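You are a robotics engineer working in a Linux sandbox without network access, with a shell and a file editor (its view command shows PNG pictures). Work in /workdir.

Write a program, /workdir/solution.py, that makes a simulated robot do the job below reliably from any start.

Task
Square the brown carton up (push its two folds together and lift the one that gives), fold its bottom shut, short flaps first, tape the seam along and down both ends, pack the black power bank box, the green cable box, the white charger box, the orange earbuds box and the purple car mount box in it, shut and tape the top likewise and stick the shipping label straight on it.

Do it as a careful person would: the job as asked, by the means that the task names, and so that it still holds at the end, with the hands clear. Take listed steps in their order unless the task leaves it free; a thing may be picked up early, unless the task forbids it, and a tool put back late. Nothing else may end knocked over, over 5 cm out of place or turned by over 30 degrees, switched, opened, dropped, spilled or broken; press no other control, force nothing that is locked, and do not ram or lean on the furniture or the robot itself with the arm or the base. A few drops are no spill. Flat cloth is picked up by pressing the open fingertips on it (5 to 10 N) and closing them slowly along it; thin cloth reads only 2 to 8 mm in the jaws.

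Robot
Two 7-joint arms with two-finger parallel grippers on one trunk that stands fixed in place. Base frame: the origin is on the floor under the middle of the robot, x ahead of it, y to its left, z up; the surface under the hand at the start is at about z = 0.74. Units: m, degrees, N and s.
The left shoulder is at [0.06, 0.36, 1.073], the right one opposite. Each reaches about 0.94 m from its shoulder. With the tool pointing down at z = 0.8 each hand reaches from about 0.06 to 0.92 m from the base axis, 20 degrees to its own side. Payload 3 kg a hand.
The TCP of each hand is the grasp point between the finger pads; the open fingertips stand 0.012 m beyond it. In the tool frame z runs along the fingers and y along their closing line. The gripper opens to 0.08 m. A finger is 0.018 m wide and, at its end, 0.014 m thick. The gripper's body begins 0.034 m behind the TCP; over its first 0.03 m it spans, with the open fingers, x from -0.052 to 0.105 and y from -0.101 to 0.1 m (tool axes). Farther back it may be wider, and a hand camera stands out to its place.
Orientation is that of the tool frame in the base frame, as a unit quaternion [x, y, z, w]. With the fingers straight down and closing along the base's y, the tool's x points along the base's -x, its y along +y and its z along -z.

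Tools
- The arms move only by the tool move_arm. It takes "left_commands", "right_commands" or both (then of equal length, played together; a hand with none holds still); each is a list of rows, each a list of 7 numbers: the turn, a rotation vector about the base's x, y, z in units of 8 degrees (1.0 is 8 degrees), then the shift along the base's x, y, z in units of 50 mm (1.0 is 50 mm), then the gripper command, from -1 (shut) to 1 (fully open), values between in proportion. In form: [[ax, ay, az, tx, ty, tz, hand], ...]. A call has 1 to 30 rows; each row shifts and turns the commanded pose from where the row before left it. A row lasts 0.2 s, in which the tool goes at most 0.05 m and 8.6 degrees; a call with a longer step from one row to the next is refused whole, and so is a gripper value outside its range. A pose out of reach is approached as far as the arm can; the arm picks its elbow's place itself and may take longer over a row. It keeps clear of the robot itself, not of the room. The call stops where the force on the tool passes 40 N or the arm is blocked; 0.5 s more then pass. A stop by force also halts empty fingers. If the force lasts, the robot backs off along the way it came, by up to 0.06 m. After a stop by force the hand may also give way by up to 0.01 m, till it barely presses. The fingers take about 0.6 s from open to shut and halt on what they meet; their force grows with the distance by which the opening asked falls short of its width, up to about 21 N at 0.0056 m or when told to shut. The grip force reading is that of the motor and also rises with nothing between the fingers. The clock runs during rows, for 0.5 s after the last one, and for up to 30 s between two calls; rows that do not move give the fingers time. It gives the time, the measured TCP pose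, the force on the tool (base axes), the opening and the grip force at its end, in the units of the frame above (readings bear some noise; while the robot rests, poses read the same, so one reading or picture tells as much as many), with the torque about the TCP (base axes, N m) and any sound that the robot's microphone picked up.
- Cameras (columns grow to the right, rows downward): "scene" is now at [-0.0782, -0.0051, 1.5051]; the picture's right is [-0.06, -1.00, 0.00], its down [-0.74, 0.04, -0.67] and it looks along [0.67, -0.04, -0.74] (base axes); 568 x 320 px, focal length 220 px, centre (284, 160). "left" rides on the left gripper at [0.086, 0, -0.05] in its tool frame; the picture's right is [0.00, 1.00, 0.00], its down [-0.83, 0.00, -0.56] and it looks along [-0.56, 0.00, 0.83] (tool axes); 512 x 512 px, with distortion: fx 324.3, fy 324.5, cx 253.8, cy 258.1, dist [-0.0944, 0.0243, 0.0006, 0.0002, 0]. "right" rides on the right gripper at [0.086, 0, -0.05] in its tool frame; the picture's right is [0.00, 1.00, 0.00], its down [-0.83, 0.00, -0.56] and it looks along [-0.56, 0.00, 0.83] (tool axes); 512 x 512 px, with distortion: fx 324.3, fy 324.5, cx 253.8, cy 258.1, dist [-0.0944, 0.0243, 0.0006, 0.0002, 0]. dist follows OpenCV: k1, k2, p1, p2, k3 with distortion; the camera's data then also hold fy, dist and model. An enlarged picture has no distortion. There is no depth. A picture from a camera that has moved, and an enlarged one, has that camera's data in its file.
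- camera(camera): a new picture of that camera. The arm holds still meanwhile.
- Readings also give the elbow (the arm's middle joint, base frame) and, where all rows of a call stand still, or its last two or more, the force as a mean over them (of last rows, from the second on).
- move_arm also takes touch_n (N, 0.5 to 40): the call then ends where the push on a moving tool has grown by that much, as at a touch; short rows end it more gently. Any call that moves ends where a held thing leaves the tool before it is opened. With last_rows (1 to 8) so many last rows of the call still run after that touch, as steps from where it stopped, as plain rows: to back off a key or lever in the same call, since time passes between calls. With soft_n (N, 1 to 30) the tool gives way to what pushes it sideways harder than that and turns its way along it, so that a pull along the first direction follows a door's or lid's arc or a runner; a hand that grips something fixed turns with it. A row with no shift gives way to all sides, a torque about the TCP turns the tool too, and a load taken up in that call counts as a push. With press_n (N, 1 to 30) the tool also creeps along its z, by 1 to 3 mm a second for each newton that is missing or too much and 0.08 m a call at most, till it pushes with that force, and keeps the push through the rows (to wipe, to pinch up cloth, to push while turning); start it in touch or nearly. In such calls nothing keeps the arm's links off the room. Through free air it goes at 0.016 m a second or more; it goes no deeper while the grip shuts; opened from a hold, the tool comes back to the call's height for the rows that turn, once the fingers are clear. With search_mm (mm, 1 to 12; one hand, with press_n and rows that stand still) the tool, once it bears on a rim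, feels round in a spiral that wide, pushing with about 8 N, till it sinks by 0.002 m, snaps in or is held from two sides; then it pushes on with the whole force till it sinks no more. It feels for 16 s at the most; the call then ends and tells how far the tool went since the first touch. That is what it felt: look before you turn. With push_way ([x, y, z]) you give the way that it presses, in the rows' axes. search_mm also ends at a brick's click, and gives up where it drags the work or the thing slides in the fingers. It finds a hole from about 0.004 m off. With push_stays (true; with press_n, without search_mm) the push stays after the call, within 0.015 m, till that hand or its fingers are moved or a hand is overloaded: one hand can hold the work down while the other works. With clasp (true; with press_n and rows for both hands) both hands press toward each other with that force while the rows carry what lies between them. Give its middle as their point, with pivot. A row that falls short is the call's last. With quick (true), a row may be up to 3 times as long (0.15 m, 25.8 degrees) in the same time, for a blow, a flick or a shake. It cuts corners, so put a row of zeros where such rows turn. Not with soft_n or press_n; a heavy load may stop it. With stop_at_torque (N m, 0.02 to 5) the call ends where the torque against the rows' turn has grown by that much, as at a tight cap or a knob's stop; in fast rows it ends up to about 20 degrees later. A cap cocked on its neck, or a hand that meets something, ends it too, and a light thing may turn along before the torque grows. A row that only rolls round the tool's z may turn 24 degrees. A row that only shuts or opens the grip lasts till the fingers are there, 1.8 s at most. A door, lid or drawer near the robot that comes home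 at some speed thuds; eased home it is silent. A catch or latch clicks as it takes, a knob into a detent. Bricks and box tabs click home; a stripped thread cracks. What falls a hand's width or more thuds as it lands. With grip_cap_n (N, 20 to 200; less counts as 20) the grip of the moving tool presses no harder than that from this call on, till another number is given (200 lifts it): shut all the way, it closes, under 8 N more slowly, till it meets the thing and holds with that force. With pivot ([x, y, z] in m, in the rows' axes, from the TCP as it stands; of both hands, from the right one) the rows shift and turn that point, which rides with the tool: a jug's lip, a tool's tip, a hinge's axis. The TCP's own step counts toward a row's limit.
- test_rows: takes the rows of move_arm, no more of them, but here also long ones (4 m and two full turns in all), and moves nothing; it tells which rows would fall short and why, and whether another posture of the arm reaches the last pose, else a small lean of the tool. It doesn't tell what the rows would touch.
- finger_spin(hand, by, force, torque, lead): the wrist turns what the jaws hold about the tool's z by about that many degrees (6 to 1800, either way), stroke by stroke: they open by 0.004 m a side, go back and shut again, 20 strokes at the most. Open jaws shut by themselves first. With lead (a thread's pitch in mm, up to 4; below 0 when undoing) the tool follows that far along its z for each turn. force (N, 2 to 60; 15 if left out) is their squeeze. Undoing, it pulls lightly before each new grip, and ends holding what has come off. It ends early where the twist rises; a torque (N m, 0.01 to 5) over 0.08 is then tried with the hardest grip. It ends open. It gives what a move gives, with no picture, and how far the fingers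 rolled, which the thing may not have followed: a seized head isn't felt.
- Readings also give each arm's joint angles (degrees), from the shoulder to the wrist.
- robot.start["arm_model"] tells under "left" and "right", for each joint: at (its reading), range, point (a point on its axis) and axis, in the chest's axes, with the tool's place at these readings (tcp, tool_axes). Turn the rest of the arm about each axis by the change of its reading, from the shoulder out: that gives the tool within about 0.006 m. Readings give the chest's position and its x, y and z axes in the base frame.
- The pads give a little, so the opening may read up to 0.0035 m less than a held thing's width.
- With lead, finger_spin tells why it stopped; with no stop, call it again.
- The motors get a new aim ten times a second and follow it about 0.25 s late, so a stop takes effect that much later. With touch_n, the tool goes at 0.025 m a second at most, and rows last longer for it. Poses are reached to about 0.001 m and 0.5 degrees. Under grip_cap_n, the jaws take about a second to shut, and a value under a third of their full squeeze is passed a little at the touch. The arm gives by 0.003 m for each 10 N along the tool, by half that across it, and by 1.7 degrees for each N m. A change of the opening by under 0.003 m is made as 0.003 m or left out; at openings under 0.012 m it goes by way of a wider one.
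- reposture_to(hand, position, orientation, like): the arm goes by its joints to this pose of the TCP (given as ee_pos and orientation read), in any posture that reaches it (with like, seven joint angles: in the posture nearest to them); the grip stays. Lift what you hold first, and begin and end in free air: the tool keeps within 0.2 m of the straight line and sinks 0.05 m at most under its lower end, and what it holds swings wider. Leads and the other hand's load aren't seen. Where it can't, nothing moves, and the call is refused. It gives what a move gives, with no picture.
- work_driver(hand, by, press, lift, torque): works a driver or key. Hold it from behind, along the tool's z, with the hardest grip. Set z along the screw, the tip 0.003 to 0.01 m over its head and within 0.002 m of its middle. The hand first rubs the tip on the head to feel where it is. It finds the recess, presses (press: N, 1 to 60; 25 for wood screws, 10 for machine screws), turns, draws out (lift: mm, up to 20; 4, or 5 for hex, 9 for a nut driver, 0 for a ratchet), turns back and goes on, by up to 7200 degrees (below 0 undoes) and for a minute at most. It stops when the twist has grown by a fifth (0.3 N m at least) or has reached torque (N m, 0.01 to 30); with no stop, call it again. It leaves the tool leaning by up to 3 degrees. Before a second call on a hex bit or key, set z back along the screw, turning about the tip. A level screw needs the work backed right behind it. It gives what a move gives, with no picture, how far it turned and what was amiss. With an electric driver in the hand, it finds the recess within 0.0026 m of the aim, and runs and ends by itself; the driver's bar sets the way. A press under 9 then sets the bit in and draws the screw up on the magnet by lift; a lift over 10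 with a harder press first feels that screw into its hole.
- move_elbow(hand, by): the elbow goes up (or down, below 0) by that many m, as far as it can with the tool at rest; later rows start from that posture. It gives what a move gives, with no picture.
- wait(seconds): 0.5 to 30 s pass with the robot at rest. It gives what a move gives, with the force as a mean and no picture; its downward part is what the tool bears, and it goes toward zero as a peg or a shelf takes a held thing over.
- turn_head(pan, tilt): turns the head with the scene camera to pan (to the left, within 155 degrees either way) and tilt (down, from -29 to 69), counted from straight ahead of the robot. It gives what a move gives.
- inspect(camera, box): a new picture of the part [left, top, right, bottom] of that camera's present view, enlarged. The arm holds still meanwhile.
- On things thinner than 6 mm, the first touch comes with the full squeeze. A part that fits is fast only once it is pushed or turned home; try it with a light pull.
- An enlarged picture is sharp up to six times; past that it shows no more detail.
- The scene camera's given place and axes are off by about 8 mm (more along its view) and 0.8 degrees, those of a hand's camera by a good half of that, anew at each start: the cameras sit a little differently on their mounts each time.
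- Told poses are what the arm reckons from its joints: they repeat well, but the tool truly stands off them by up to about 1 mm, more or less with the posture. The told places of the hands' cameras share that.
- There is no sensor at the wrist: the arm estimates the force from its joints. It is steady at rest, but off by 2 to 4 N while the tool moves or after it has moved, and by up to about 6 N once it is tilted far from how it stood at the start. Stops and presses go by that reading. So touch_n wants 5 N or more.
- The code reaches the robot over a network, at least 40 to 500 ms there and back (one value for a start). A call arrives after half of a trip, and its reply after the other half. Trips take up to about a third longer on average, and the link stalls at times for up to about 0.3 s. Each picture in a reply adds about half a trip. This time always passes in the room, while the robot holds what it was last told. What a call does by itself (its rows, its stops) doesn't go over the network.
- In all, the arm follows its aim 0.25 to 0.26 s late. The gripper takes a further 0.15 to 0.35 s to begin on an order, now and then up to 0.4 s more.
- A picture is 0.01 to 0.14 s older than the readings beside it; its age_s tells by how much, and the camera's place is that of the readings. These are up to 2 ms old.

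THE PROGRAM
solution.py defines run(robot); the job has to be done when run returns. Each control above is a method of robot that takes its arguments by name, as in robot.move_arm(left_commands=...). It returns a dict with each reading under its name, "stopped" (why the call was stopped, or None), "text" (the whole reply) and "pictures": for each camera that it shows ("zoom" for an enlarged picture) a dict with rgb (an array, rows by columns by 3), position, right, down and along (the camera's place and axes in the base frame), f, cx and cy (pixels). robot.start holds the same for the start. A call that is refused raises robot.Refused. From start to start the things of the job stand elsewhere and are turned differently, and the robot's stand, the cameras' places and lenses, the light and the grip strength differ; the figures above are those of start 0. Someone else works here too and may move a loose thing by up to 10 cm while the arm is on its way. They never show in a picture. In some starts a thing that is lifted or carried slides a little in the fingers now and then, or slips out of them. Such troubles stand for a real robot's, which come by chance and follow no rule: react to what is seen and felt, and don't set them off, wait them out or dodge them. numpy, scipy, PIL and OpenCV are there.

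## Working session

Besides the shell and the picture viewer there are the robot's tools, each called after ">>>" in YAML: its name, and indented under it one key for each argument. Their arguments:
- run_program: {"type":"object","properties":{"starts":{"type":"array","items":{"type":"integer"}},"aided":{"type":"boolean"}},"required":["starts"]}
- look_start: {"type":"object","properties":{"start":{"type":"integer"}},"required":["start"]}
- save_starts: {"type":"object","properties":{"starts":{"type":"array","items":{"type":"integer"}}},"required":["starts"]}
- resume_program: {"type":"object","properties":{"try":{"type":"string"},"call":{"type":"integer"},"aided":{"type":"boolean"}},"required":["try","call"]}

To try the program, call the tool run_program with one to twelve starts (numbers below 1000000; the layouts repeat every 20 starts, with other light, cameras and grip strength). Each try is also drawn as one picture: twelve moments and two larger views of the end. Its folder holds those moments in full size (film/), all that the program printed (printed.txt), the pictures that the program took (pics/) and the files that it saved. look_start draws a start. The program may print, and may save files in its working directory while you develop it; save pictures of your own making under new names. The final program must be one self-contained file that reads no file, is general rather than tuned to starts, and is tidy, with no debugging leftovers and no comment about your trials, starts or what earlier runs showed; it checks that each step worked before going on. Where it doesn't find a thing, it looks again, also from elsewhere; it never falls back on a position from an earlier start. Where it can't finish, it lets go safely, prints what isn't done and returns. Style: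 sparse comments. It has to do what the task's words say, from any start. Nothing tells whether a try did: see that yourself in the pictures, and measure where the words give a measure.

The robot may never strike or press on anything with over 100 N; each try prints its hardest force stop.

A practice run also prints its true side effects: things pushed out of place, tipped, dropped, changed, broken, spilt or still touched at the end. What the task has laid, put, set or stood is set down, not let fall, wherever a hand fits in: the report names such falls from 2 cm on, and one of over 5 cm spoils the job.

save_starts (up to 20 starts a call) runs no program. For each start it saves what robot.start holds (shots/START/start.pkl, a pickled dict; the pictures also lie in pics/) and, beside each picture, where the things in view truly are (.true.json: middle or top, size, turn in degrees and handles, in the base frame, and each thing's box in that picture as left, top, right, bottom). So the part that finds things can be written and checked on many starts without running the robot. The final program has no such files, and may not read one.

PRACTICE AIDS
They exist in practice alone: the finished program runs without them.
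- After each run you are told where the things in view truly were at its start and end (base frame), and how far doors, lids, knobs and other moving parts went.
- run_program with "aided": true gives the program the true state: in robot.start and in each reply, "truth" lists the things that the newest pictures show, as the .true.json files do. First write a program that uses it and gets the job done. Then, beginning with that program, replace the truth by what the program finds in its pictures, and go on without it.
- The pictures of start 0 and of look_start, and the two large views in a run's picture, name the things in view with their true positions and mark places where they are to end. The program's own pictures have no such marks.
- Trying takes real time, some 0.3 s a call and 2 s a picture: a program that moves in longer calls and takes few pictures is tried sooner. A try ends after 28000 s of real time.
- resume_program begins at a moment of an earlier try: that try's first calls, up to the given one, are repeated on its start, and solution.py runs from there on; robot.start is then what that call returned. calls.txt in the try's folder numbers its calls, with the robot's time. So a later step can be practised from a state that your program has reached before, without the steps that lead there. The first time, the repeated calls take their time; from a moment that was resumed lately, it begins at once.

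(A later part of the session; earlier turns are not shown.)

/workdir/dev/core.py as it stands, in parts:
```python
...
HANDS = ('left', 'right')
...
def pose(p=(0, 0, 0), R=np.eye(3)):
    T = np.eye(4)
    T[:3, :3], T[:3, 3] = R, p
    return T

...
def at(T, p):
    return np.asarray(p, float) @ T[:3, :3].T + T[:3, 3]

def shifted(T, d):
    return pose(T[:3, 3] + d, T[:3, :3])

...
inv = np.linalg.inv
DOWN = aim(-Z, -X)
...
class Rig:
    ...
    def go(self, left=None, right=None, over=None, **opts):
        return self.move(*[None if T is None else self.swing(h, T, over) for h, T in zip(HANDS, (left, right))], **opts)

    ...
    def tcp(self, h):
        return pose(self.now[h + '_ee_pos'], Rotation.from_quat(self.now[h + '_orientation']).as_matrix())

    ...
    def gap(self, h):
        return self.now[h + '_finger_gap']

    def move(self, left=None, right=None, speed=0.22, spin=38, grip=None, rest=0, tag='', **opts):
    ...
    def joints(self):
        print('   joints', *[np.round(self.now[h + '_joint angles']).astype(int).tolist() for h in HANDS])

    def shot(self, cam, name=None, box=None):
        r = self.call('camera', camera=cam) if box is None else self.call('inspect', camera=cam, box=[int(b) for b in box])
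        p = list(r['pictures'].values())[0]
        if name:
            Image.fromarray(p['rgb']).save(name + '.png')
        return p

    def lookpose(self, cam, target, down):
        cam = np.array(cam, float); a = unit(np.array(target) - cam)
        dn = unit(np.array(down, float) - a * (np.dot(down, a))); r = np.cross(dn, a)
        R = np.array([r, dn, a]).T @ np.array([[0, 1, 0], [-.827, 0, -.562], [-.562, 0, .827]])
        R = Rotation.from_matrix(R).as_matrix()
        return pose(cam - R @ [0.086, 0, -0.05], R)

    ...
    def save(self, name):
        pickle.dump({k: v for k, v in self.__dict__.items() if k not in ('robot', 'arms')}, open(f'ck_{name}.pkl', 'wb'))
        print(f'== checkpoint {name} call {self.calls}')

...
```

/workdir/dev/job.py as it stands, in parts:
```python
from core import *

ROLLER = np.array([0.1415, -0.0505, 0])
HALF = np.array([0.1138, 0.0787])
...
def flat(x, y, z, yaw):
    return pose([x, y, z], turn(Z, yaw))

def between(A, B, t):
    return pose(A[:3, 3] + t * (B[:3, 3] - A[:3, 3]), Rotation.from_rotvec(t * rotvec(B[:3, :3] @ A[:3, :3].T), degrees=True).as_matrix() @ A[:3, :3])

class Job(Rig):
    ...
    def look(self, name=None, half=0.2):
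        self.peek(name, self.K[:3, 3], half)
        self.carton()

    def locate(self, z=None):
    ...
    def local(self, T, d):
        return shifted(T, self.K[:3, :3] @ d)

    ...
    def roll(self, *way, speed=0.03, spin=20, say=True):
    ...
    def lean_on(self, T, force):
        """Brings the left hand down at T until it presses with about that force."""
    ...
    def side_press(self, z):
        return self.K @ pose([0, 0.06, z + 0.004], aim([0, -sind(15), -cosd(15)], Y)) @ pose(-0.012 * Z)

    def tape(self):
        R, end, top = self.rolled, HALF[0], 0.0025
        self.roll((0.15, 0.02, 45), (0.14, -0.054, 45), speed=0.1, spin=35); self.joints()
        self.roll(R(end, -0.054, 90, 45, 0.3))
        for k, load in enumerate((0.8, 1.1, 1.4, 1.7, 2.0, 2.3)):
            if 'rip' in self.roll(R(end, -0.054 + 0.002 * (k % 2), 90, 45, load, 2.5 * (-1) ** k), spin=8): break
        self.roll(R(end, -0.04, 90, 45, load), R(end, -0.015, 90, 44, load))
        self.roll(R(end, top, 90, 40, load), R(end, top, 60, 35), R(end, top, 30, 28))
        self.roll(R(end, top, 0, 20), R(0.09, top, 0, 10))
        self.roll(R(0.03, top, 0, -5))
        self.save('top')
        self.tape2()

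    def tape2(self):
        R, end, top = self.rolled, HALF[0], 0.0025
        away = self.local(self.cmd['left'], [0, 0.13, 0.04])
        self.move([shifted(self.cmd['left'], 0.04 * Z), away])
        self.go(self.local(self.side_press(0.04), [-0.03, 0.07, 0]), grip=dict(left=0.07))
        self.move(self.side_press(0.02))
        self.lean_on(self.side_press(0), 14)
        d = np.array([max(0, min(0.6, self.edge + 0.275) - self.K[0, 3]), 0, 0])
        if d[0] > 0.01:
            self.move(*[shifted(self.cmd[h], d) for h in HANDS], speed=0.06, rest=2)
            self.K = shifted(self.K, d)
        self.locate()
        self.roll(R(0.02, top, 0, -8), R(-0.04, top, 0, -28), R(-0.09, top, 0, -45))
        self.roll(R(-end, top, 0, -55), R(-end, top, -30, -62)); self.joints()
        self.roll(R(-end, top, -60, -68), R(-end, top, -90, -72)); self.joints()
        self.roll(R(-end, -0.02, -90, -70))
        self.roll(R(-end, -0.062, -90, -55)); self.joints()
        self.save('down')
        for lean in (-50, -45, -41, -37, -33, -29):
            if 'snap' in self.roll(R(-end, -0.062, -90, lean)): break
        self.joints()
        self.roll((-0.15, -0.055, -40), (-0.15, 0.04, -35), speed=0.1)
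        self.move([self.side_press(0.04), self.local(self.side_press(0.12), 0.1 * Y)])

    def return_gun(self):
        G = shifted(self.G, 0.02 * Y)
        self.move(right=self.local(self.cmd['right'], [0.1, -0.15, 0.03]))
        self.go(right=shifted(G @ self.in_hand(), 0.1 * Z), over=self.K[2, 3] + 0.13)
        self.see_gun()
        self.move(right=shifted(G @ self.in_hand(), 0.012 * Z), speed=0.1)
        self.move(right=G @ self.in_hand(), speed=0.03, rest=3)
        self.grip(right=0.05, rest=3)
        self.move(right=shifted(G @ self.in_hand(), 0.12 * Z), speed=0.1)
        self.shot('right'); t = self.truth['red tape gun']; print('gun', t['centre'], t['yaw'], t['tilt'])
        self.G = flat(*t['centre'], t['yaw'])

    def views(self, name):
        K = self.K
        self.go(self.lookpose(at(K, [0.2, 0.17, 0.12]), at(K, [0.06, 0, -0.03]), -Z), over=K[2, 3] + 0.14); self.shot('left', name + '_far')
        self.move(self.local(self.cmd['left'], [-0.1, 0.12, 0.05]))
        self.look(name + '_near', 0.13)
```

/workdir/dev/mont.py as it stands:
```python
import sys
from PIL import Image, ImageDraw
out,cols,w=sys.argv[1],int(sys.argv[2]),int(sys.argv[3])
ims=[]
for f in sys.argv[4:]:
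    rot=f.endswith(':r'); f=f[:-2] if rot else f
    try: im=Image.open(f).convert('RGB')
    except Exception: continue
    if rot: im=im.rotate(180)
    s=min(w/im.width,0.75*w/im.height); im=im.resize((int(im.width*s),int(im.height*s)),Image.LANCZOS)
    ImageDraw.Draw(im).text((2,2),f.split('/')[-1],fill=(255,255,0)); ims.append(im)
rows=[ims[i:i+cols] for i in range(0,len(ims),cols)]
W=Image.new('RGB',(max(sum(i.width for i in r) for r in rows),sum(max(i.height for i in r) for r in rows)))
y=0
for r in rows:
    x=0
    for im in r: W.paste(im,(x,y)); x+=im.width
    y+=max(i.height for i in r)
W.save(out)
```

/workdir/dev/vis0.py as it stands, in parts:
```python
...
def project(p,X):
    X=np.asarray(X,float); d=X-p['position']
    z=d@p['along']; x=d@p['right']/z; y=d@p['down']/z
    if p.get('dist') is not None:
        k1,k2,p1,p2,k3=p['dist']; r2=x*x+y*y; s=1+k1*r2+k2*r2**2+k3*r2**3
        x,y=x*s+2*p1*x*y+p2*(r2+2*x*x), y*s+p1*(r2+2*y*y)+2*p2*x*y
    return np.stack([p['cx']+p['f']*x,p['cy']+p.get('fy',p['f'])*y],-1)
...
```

View /workdir/tmp/m.png

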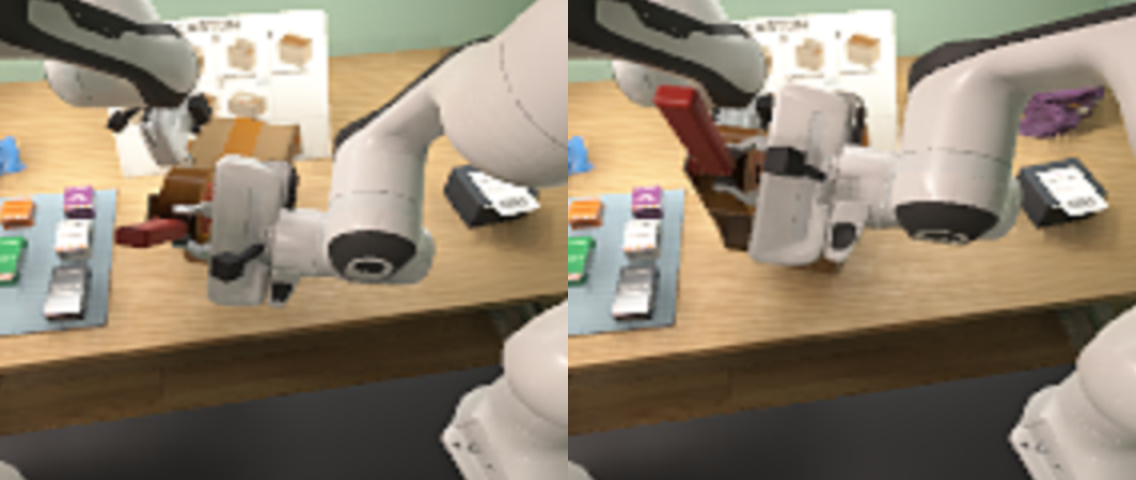

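```bash
cd /workdir; python3 - <<'E'
s=open('dev/job.py').read()
a=s.index("    def tape(self)"); b=s.index("    def return_gun")
s=s[:a]+'''    def tape(self):
        R, end, top = self.rolled, HALF[0], 0.0025
        self.roll((0.15, 0.02, 45), (0.14, -0.054, 45), speed=0.1, spin=35, say=False); self.joints()
        self.roll(R(end, -0.054, 90, 45, 0.3), say=False)
        for k, load in enumerate((0.8, 1.1, 1.4, 1.7, 2.0, 2.3)):
            if 'rip' in self.roll(R(end, -0.054 + 0.002 * (k % 2), 90, 45, load, 2.5 * (-1) ** k), spin=8): break
        self.roll(R(end, -0.04, 90, 45, load), R(end, -0.015, 90, 40, load))
        self.roll(R(end, -0.002, 90, 10, 0.8), R(end, top, 80, -15, 0.7))
        self.roll((0.118, 0.009, -18, 3), (0.113, 0.0135, -20, 2))
        self.roll((0.105, 0.0125, -20, 1.5), R(0.098, top, 0, -18))
        self.roll(R(0.05, top, 0, -3))
        self.save('top')
        self.tape2()

    def tape2(self):
        R, end, top = self.rolled, HALF[0], 0.0025
        self.roll((0.055, 0.02, 0), say=False)
        self.move(shifted(self.cmd['left'], 0.012 * Z), grip=dict(left=0.06), rest=2)
        self.cmd['left'] = self.K @ pose([-0.07, 0, 0.024], DOWN)
        self.cmd['left'] = self.tcp('left')
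        self.lean_on(self.K @ pose([-0.07, 0, 0.012], DOWN), 12)
        goal = flat(min(0.62, self.edge + 0.275), min(0.07, self.side + 0.07), self.K[2, 3], 0)
        way = [between(self.K, goal, t) @ inv(self.K) for t in (0.33, 0.67, 1)]
        self.move(*[[T @ self.cmd[h] for T in way] for h in HANDS], speed=0.06, rest=2)
        self.K = goal
        self.move([shifted(self.cmd['left'], 0.04 * Z), self.local(self.cmd['left'], [0, 0.13, 0.04])])
        self.go(self.local(self.side_press(0.04), [-0.03, 0.07, 0]), grip=dict(left=0.07))
        self.locate()
        self.move(self.side_press(0.02))
        self.lean_on(self.side_press(0), 14)
        self.roll((0.058, 0.018, -5), R(0.058, top, 0, -5), R(0.02, top, 0, -12))
        self.roll(R(-0.04, top, 0, -28), R(-0.09, top, 0, -45))
        self.roll(R(-end, top, 0, -55), R(-end, top, -30, -62))
        self.roll(R(-end, top, -60, -70), R(-end, top, -90, -75)); self.joints()
        self.roll(R(-end, -0.02, -90, -72))
        self.roll(R(-end, -0.062, -90, -55)); self.joints()
        self.save('down')
        for lean in (-50, -45, -41, -37, -33, -29):
            if 'snap' in self.roll(R(-end, -0.062, -90, lean)): break
        self.joints()
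        self.roll((-0.15, -0.055, -40), (-0.15, 0.04, -35), speed=0.1)
        self.move([self.side_press(0.04), self.local(self.side_press(0.12), 0.1 * Y)])

'''+s[b:]
s=s.replace("""        self.go(self.lookpose(at(K, [0.2, 0.17, 0.12]), at(K, [0.06, 0, -0.03]), -Z), over=K[2, 3] + 0.14); self.shot('left', name + '_far')
        self.move(self.local(self.cmd['left'], [-0.1, 0.12, 0.05]))
        self.look(name + '_near', 0.13)""","""        self.look(name + '_near', 0.11)
        self.go(self.lookpose(at(K, [0.16, 0.17, 0.16]), at(K, [0.06, 0, -0.03]), -Z), over=K[2, 3] + 0.16)
        p = self.shot('left'); c = project(p, at(K, [0.1, 0, -0.02]))
        self.shot('left', name + '_far', [c[0] - 110, c[1] - 110, c[0] + 110, c[1] + 110])""")
s=s.replace("from core import *","from core import *\nfrom vis0 import project")
s=s.replace("""g{self.gap('right') * 1000:.1f} {heard}\"""","""g{self.gap('right') * 1000:.1f} {heard} {self.now['stopped'] or ''}{self.now.get('hardest press of base, trunk or arm so far', '')}\"""")
open('dev/job.py','w').write(s)
E
```

```text
(no output)
```

>>> resume_program:
  try: "063_start17"
  call: 61
  aided: true

```text
start 17: the program ran to its end; ended at 262 s after 67 calls; force stops 0; side effects: none; picture: runs/065_start17/film.png
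truly, at the start (base frame, m): brown carton middle [0.401, 0.025, 0.742], turned -65.0 degrees; black power bank box middle [0.397, 0.256, 0.762], turned -94.0 degrees; brown carton inside top [0.361, 0.006, 0.818], turned -65.0 degrees; green cable box middle [0.485, 0.363, 0.76], turned -94.0 degrees; white charger box middle [0.515, 0.252, 0.765], turned -92.0 degrees; orange earbuds box middle [0.6, 0.359, 0.763], turned -92.0 degrees; purple car mount box middle [0.612, 0.249, 0.765], turned -90.0 degrees; shipping label middle [0.479, -0.507, 0.815], turned -83.0 degrees; leaflet middle [0.79, -0.035, 0.873], turned -90.0 degrees; picking mat middle [0.498, 0.307, 0.744], turned -92.0 degrees; brown carton back top flap middle [0.545, -0.073, 0.751], turned to 0.0 degrees (shut 90.0, open 0.0); brown carton left top flap middle [0.463, 0.093, 0.748], turned to 0.0 degrees (shut 90.0, open 0.0); brown carton back wall middle [0.465, -0.111, 0.751], turned to 178.0 degrees (shut 90.0, open 0.0); red tape gun middle [0.499, -0.308, 0.769], turned 12.0 degrees; brown carton front top flap middle [0.481, 0.063, 0.742], turned to 0.0 degrees (shut 90.0, open 0.0); brown carton left wall middle [0.386, 0.057, 0.748], turned to 2.0 degrees (shut 90.0, open 0.0)
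truly, at the end (base frame, m): brown carton middle [0.554, 0.144, 0.866], turned 179.0 degrees; black power bank box middle [0.397, 0.256, 0.762], turned -94.0 degrees; brown carton inside top [0.553, 0.067, 0.911], turned 179.0 degrees; green cable box middle [0.485, 0.363, 0.76], turned -94.0 degrees; white charger box middle [0.515, 0.252, 0.765], turned -92.0 degrees; orange earbuds box middle [0.6, 0.359, 0.763], turned -92.0 degrees; purple car mount box middle [0.612, 0.249, 0.765], turned -90.0 degrees; shipping label middle [0.479, -0.507, 0.815], turned -83.0 degrees; red tape gun middle [0.501, -0.286, 0.769], turned 12.0 degrees; brown carton left bottom flap middle [0.624, 0.068, 0.913], turned to 90.0 degrees (shut 90.0, open 0.0); brown carton left wall middle [0.662, 0.066, 0.866], turned to 87.4 degrees (shut 90.0, open 0.0); brown carton front bottom flap middle [0.554, 0.106, 0.917], turned to 90.3 degrees (shut 90.0, open 0.0); label feeder middle [0.505, -0.504, 0.777], turned -83.0 degrees; brown carton back bottom flap middle [0.546, 0.029, 0.917], turned to 90.1 degrees (shut 90.0, open 0.0); brown carton left top flap middle [0.662, 0.066, 0.782], turned to 0.0 degrees (shut 90.0, open 0.0); brown carton front top flap middle [0.554, 0.144, 0.778], turned to 0.8 degrees (shut 90.0, open 0.0)
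truly, parts that move: brown carton back top flap turns from 90 (shut) to 0 (open) degrees: 0 at the start, -0.7 to 7.2 on the way, -0.7 at the end; brown carton left top flap turns from 90 (shut) to 0 (open) degrees: 0 at the start, 0 to 0 on the way, 0 at the end; brown carton back wall turns from 90 (shut) to 0 (open) degrees: 178 at the start, 92.5 to 178 on the way, 92.6 at the end; brown carton front top flap turns from 90 (shut) to 0 (open) degrees: 0 at the start, 0 to 6.3 on the way, 0.8 at the end; brown carton left wall turns from 90 (shut) to 0 (open) degrees: 2 at the start, 2 to 87.5 on the way, 87.4 at the end; brown carton right bottom flap turns from 90 (shut) to 0 (open) degrees: 90 at the start, 90 to 90 on the way, 90 at the end; brown carton back bottom flap turns from 90 (shut) to 0 (open) degrees: 90.3 at the start, 90.1 to 90.3 on the way, 90.1 at the end; brown carton right wall turns from 90 (shut) to 0 (open) degrees: 87.5 at the start, 87.4 to 87.5 on the way, 87.4 at the end
, 0.0] F[1.0, -1.6, 2.8] M-0.23 g22.4   true [-0.1144, -0.013, 0.0136] tw1.8 dr-10.4 u-0.0348
   joints [-29, 14, 52, 132, 5, 34, -73] [16, -3, 31, 159, 130, 77, -59]
#98 [-0.1226, -0.0206, -72.0, -2.8722, 0.0] F[-1.6, -0.1, 5.8] M-0.83 g24.3   true [-0.1034, -0.0107, 0.014] tw7.7 dr-9.7 u-0.0361
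#100 [-0.1231, -0.0627, -55.0, -4.2868, 0.0] F[-2.9, -2.2, 9.9] M-1.33 g30.8 rip  true [-0.0661, 0.0113, 0.0182] tw23.5 dr-2.0 u-0.0408
   joints [-29, 14, 52, 132, 4, 34, -73] [14, 4, 28, 154, 126, 78, -46]
== checkpoint down call 101
#102 [-0.1232, -0.0627, -50.0, -4.6364, 0.0] F[-3.2, -2.8, 7.5] M-1.34 g31.4   true [-0.0586, 0.0165, 0.0176] tw24.3 dr-0.8 u-0.0413
#104 [-0.1233, -0.0627, -45.0, -4.9507, 0.0] F[-3.7, -1.7, 8.8] M-1.63 g32.1   true [-0.0496, 0.0204, 0.0183] tw25.9 dr0.5 u-0.0422
#106 [-0.1234, -0.0627, -41.0, -5.1751, 0.0] F[-3.6, -2.0, 10.2] M-1.84 g32.9   true [-0.0408, 0.0213, 0.0183] tw27.2 dr0.8 u-0.0429
#108 [-0.1235, -0.0626, -37.0, -5.3743, 0.0] F[-5.3, -3.9, 13.8] M-1.85 g33.4   true [-0.0334, 0.0232, 0.0184] tw28.0 dr1.6 u-0.0435
#110 [-0.1236, -0.0625, -33.0, -5.5473, 0.0] F[-6.8, -6.3, 17.3] M-2.05 g34.4   true [-0.0245, 0.0254, 0.0189] tw29.5 dr2.8 u-0.0441
#112 [-0.1237, -0.0624, -29.0, -5.6933, 0.0] F[-4.3, -6.1, 15.5] M-2.38 g35.7   true [-0.0147, 0.0287, 0.0186] tw31.3 dr4.0 u-0.0447
   joints [-29, 14, 51, 132, 4, 34, -74] [10, 3, 26, 148, 122, 78, -16]
#114 [-0.15, 0.04, -35.0] F[-0.3, -0.1, -3.9] M0.44 g23.2   true [-0.1514, 0.0252, 0.0201] tw-3.7 dr2.4 u-0.0517
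#116 t237  | l [0.556, 0.229, 1.052] e[0, -1, 0] 0d F[0.2, -0.3, 0.6] g69.9/0 
== checkpoint cut call 116
#117 t238  | r [0.429, -0.085, 1.148] e[1, 1, -2] 0d F[-1.9, 0.8, -2.2] g23.2/21 {'heard': 'snap'}
#118 t244  | r [0.472, -0.31, 0.872] e[2, 2, -2] 1d F[-0.2, -2.1, -3.1] g22.0/21 
   grasp in gun [-0.0522 -0.0168  0.002 ] droop 25.2 twist 0.3 roller [ 0.639 -0.308  0.767] 32 True
#120 t248  | r [0.454, -0.314, 0.781] e[2, 1, -2] 0d F[0.4, -0.1, 0.2] g22.0/21 
#121 t250  | r [0.453, -0.314, 0.771] e[2, 2, 0] 0d F[-0.4, 0.1, 9.8] g22.0/20 
#122 t253  | r [0.453, -0.314, 0.771] e[2, 2, 0] 0d F[-0.4, 0.5, 3.7] g50.0/0 
#123 t255  | r [0.454, -0.314, 0.888] e[2, 1, -3] 0d F[-0.4, -2.0, 0.4] g50.0/0 
gun [0.501, -0.286, 0.769] 12.0 0
== checkpoint taped call 124
   carton  [ [0.554, 0.144, 0.866] y179.0 t90] [i [0.553, 0.067, 0.911] y179.0 tNone] Bw=93 lw=87 Bbf=90 lbf=90 fbf=90 rw=87 rbf=90
#126 t262  | l [0.697, 0.203, 0.985] e[-1, -1, 1] 0d F[1.8, -2.5, 3.6] g69.9/0
```

```bash
cd /workdir; cut -c1-150 runs/065_start17/printed.txt | head -30; rm tmp/m.png; python3 dev/mont.py tmp/m.png 2 640 runs/065_start17/a_far.png runs/065_start17/a_near.png
```

```text
#62 [0.14, -0.054, 45.0] F[-1.1, -0.0, -0.7] M0.25 g22.0  
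   joints [-35, -21, 91, 141, 32, 43, 22] [-2, 34, 11, 112, 109, 76, 75]
#63 [0.1235, -0.0542, 45.0, 1.0169, 0.0] F[1.5, -0.7, -3.0] M0.01 g22.0  
#64 [0.123, -0.0546, 45.0, 2.7118, 2.5] F[1.1, -3.2, -4.1] M-0.12 g22.0 rip  true [0.1236, -0.0008, -0.0524] tw0.8 dr-6.7 u-0.0339
#66 [0.1231, -0.0156, 40.0, 3.0467, 0.0] F[4.1, -1.8, -2.6] M-0.06 g22.0 rip, rip  true [0.1232, 0.0008, -0.0143] tw1.2 dr-6.7 u-0.0334
#69 [0.1237, 0.0041, -15.0, 4.18, 0.0] F[1.9, -0.4, -1.2] M0.04 g22.6   true [0.1216, 0.0004, 0.0014] tw3.2 dr-6.4 u-0.0340
#71 [0.113, 0.0135, -20.0, 2.0] F[0.2, 0.5, 0.7] M-0.09 g22.4   true [0.116, -0.0019, 0.0108] tw2.6 dr-7.1 u-0.0347
#73 [0.0982, 0.011, -18.0, 0.7728, 0.0] F[0.9, -0.1, 9.4] M-0.16 g22.4 rip  true [0.1069, 0.0025, 0.0128] tw2.5 dr-6.3 u-0.0347
#75 [0.0498, 0.011, -3.0, -0.7935, 0.0] F[0.6, -0.9, 11.8] M0.6 g22.0 rip  true [0.0553, 0.0006, 0.0121] tw0.8 dr-7.1 u-0.0343
== checkpoint top call 76
#77 [0.055, 0.02, 0.0] F[-2.6, -3.5, -3.1] M0.22 g22.0  
#78 t171  | l [0.333, -0.022, 0.938] e[-1, 0, -6] 0d F[0.3, 0.8, -0.3] g60.0/0 
#79 t173  | l [0.337, -0.023, 0.932] e[1, 0, 0] 0d F[-0.6, -0.4, 0.0] g60.0/0 
#80 t174  | l [0.337, -0.024, 0.931] e[1, 0, 3] 0d F[-2.9, 2.3, 10.1] g59.9/0 
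#81 t179  | l [0.485, 0.068, 0.931] e[0, -2, 3] 0d F[-3.3, -1.2, 7.6] g60.0/0 | r [0.644, 0.066, 1.109] e[0, 1, -2] 0d F[-1.1, -1.3, -1.2] g22.0/21 
#82 t180  | l [0.485, 0.198, 0.968] e[0, -2, 0] 0d F[-0.8, -1.9, 1.6] g60.0/0 
#83 t185  | l [0.525, 0.203, 0.973] e[0, 0, 0] 0d F[0.3, 0.6, -0.9] g69.9/0 
   carton  [ [0.554, 0.144, 0.866] y179.0 t90] [i [0.553, 0.067, 0.911] y179.0 tNone] ftf=1 lw=88 Bbf=90 lbf=90 fbf=90 rw=88 rbf=90
   moved [-0.002 -0.003] -1.0 True
#85 t186  | l [0.554, 0.13, 0.953] e[0, 0, 0] 0d F[-0.4, 0.6, 0.5] g69.9/0 
#86 t188  | l [0.554, 0.13, 0.936] e[0, 0, 0] 0d F[0.6, 1.6, 1.1] g69.9/0 
#87 t190  | l [0.554, 0.13, 0.932] e[0, 0, 1] 0d F[-0.1, 0.3, 4.3] g69.9/0 
#88 t191  | l [0.554, 0.13, 0.932] e[0, 0, 4] 1d F[-2.7, 1.1, 12.0] g69.9/0 
#89 [0.02, 0.011, -12.0, 0.1466, 0.0] F[7.5, -0.4, 6.4] M-0.32 g22.0 rip, rip  true [0.0294, -0.0007, 0.0136] tw0.6 dr-6.7 u-0.0335
#92 [-0.0893, 0.0115, -45.0, 3.3898, 0.0] F[1.0, 0.1, 2.8] M-0.02 g23.4 rip  true [-0.0827, -0.0115, 0.0134] tw4.8 dr-10.0 u-0.0342
#94 [-0.1177, 0.0103, -62.0, 2.1893, 0.0] F[2.6, -1.4, 3.1] M-0.09 g23.0 rip  true [-0.111, -0.0127, 0.014] tw3.9 dr-10.5 u-0.0348
#96 [-0.1226, 0.0019, -75.0, -2.5925, 0.0] F[1.0, -1.6, 2.8] M-0.23 g22.4   true [-0.1144, -0.013, 0.0136] tw1.8 dr-10.4 u-0.0348
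   joints [-29, 14, 52, 132, 5, 34, -73] [16, -3, 31, 159, 130, 77, -59]
#98 [-0.1226, -0.0206, -72.0, -2.8722, 0.0] F[-1.6, -0.1, 5.8] M-0.83 g24.3   true [-0.1034, -0.0107, 0.014] tw7.7 dr-9.7 u-0.0361
#100 [-0.1231, -0.0627, -55.0, -4.2868, 0.0] F[-2.9, -2.2, 9.9] M-1.33 g30.8 rip  true [-0.0661, 0.0113, 0.0182] tw23.5 dr-2.0 u-0.0408
```

View /workdir/tmp/m.png

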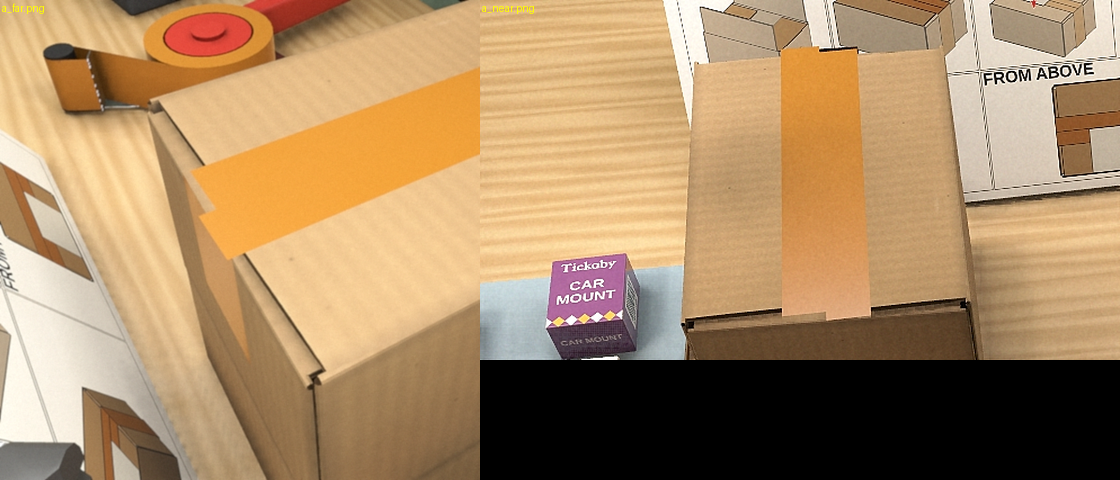

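```bash
cd /workdir; ls runs | tail -10; wc -l dev/*.py
```

```text
058_start3
059_start17
060_start17
061_start17
062_start15
062_start17
062_start18
063_start17
064_start17
065_start17
   28 dev/base0.py
  235 dev/core.py
  283 dev/job.py
  106 dev/job_old.py
   19 dev/mont.py
   23 dev/vis0.py
  694 total
```

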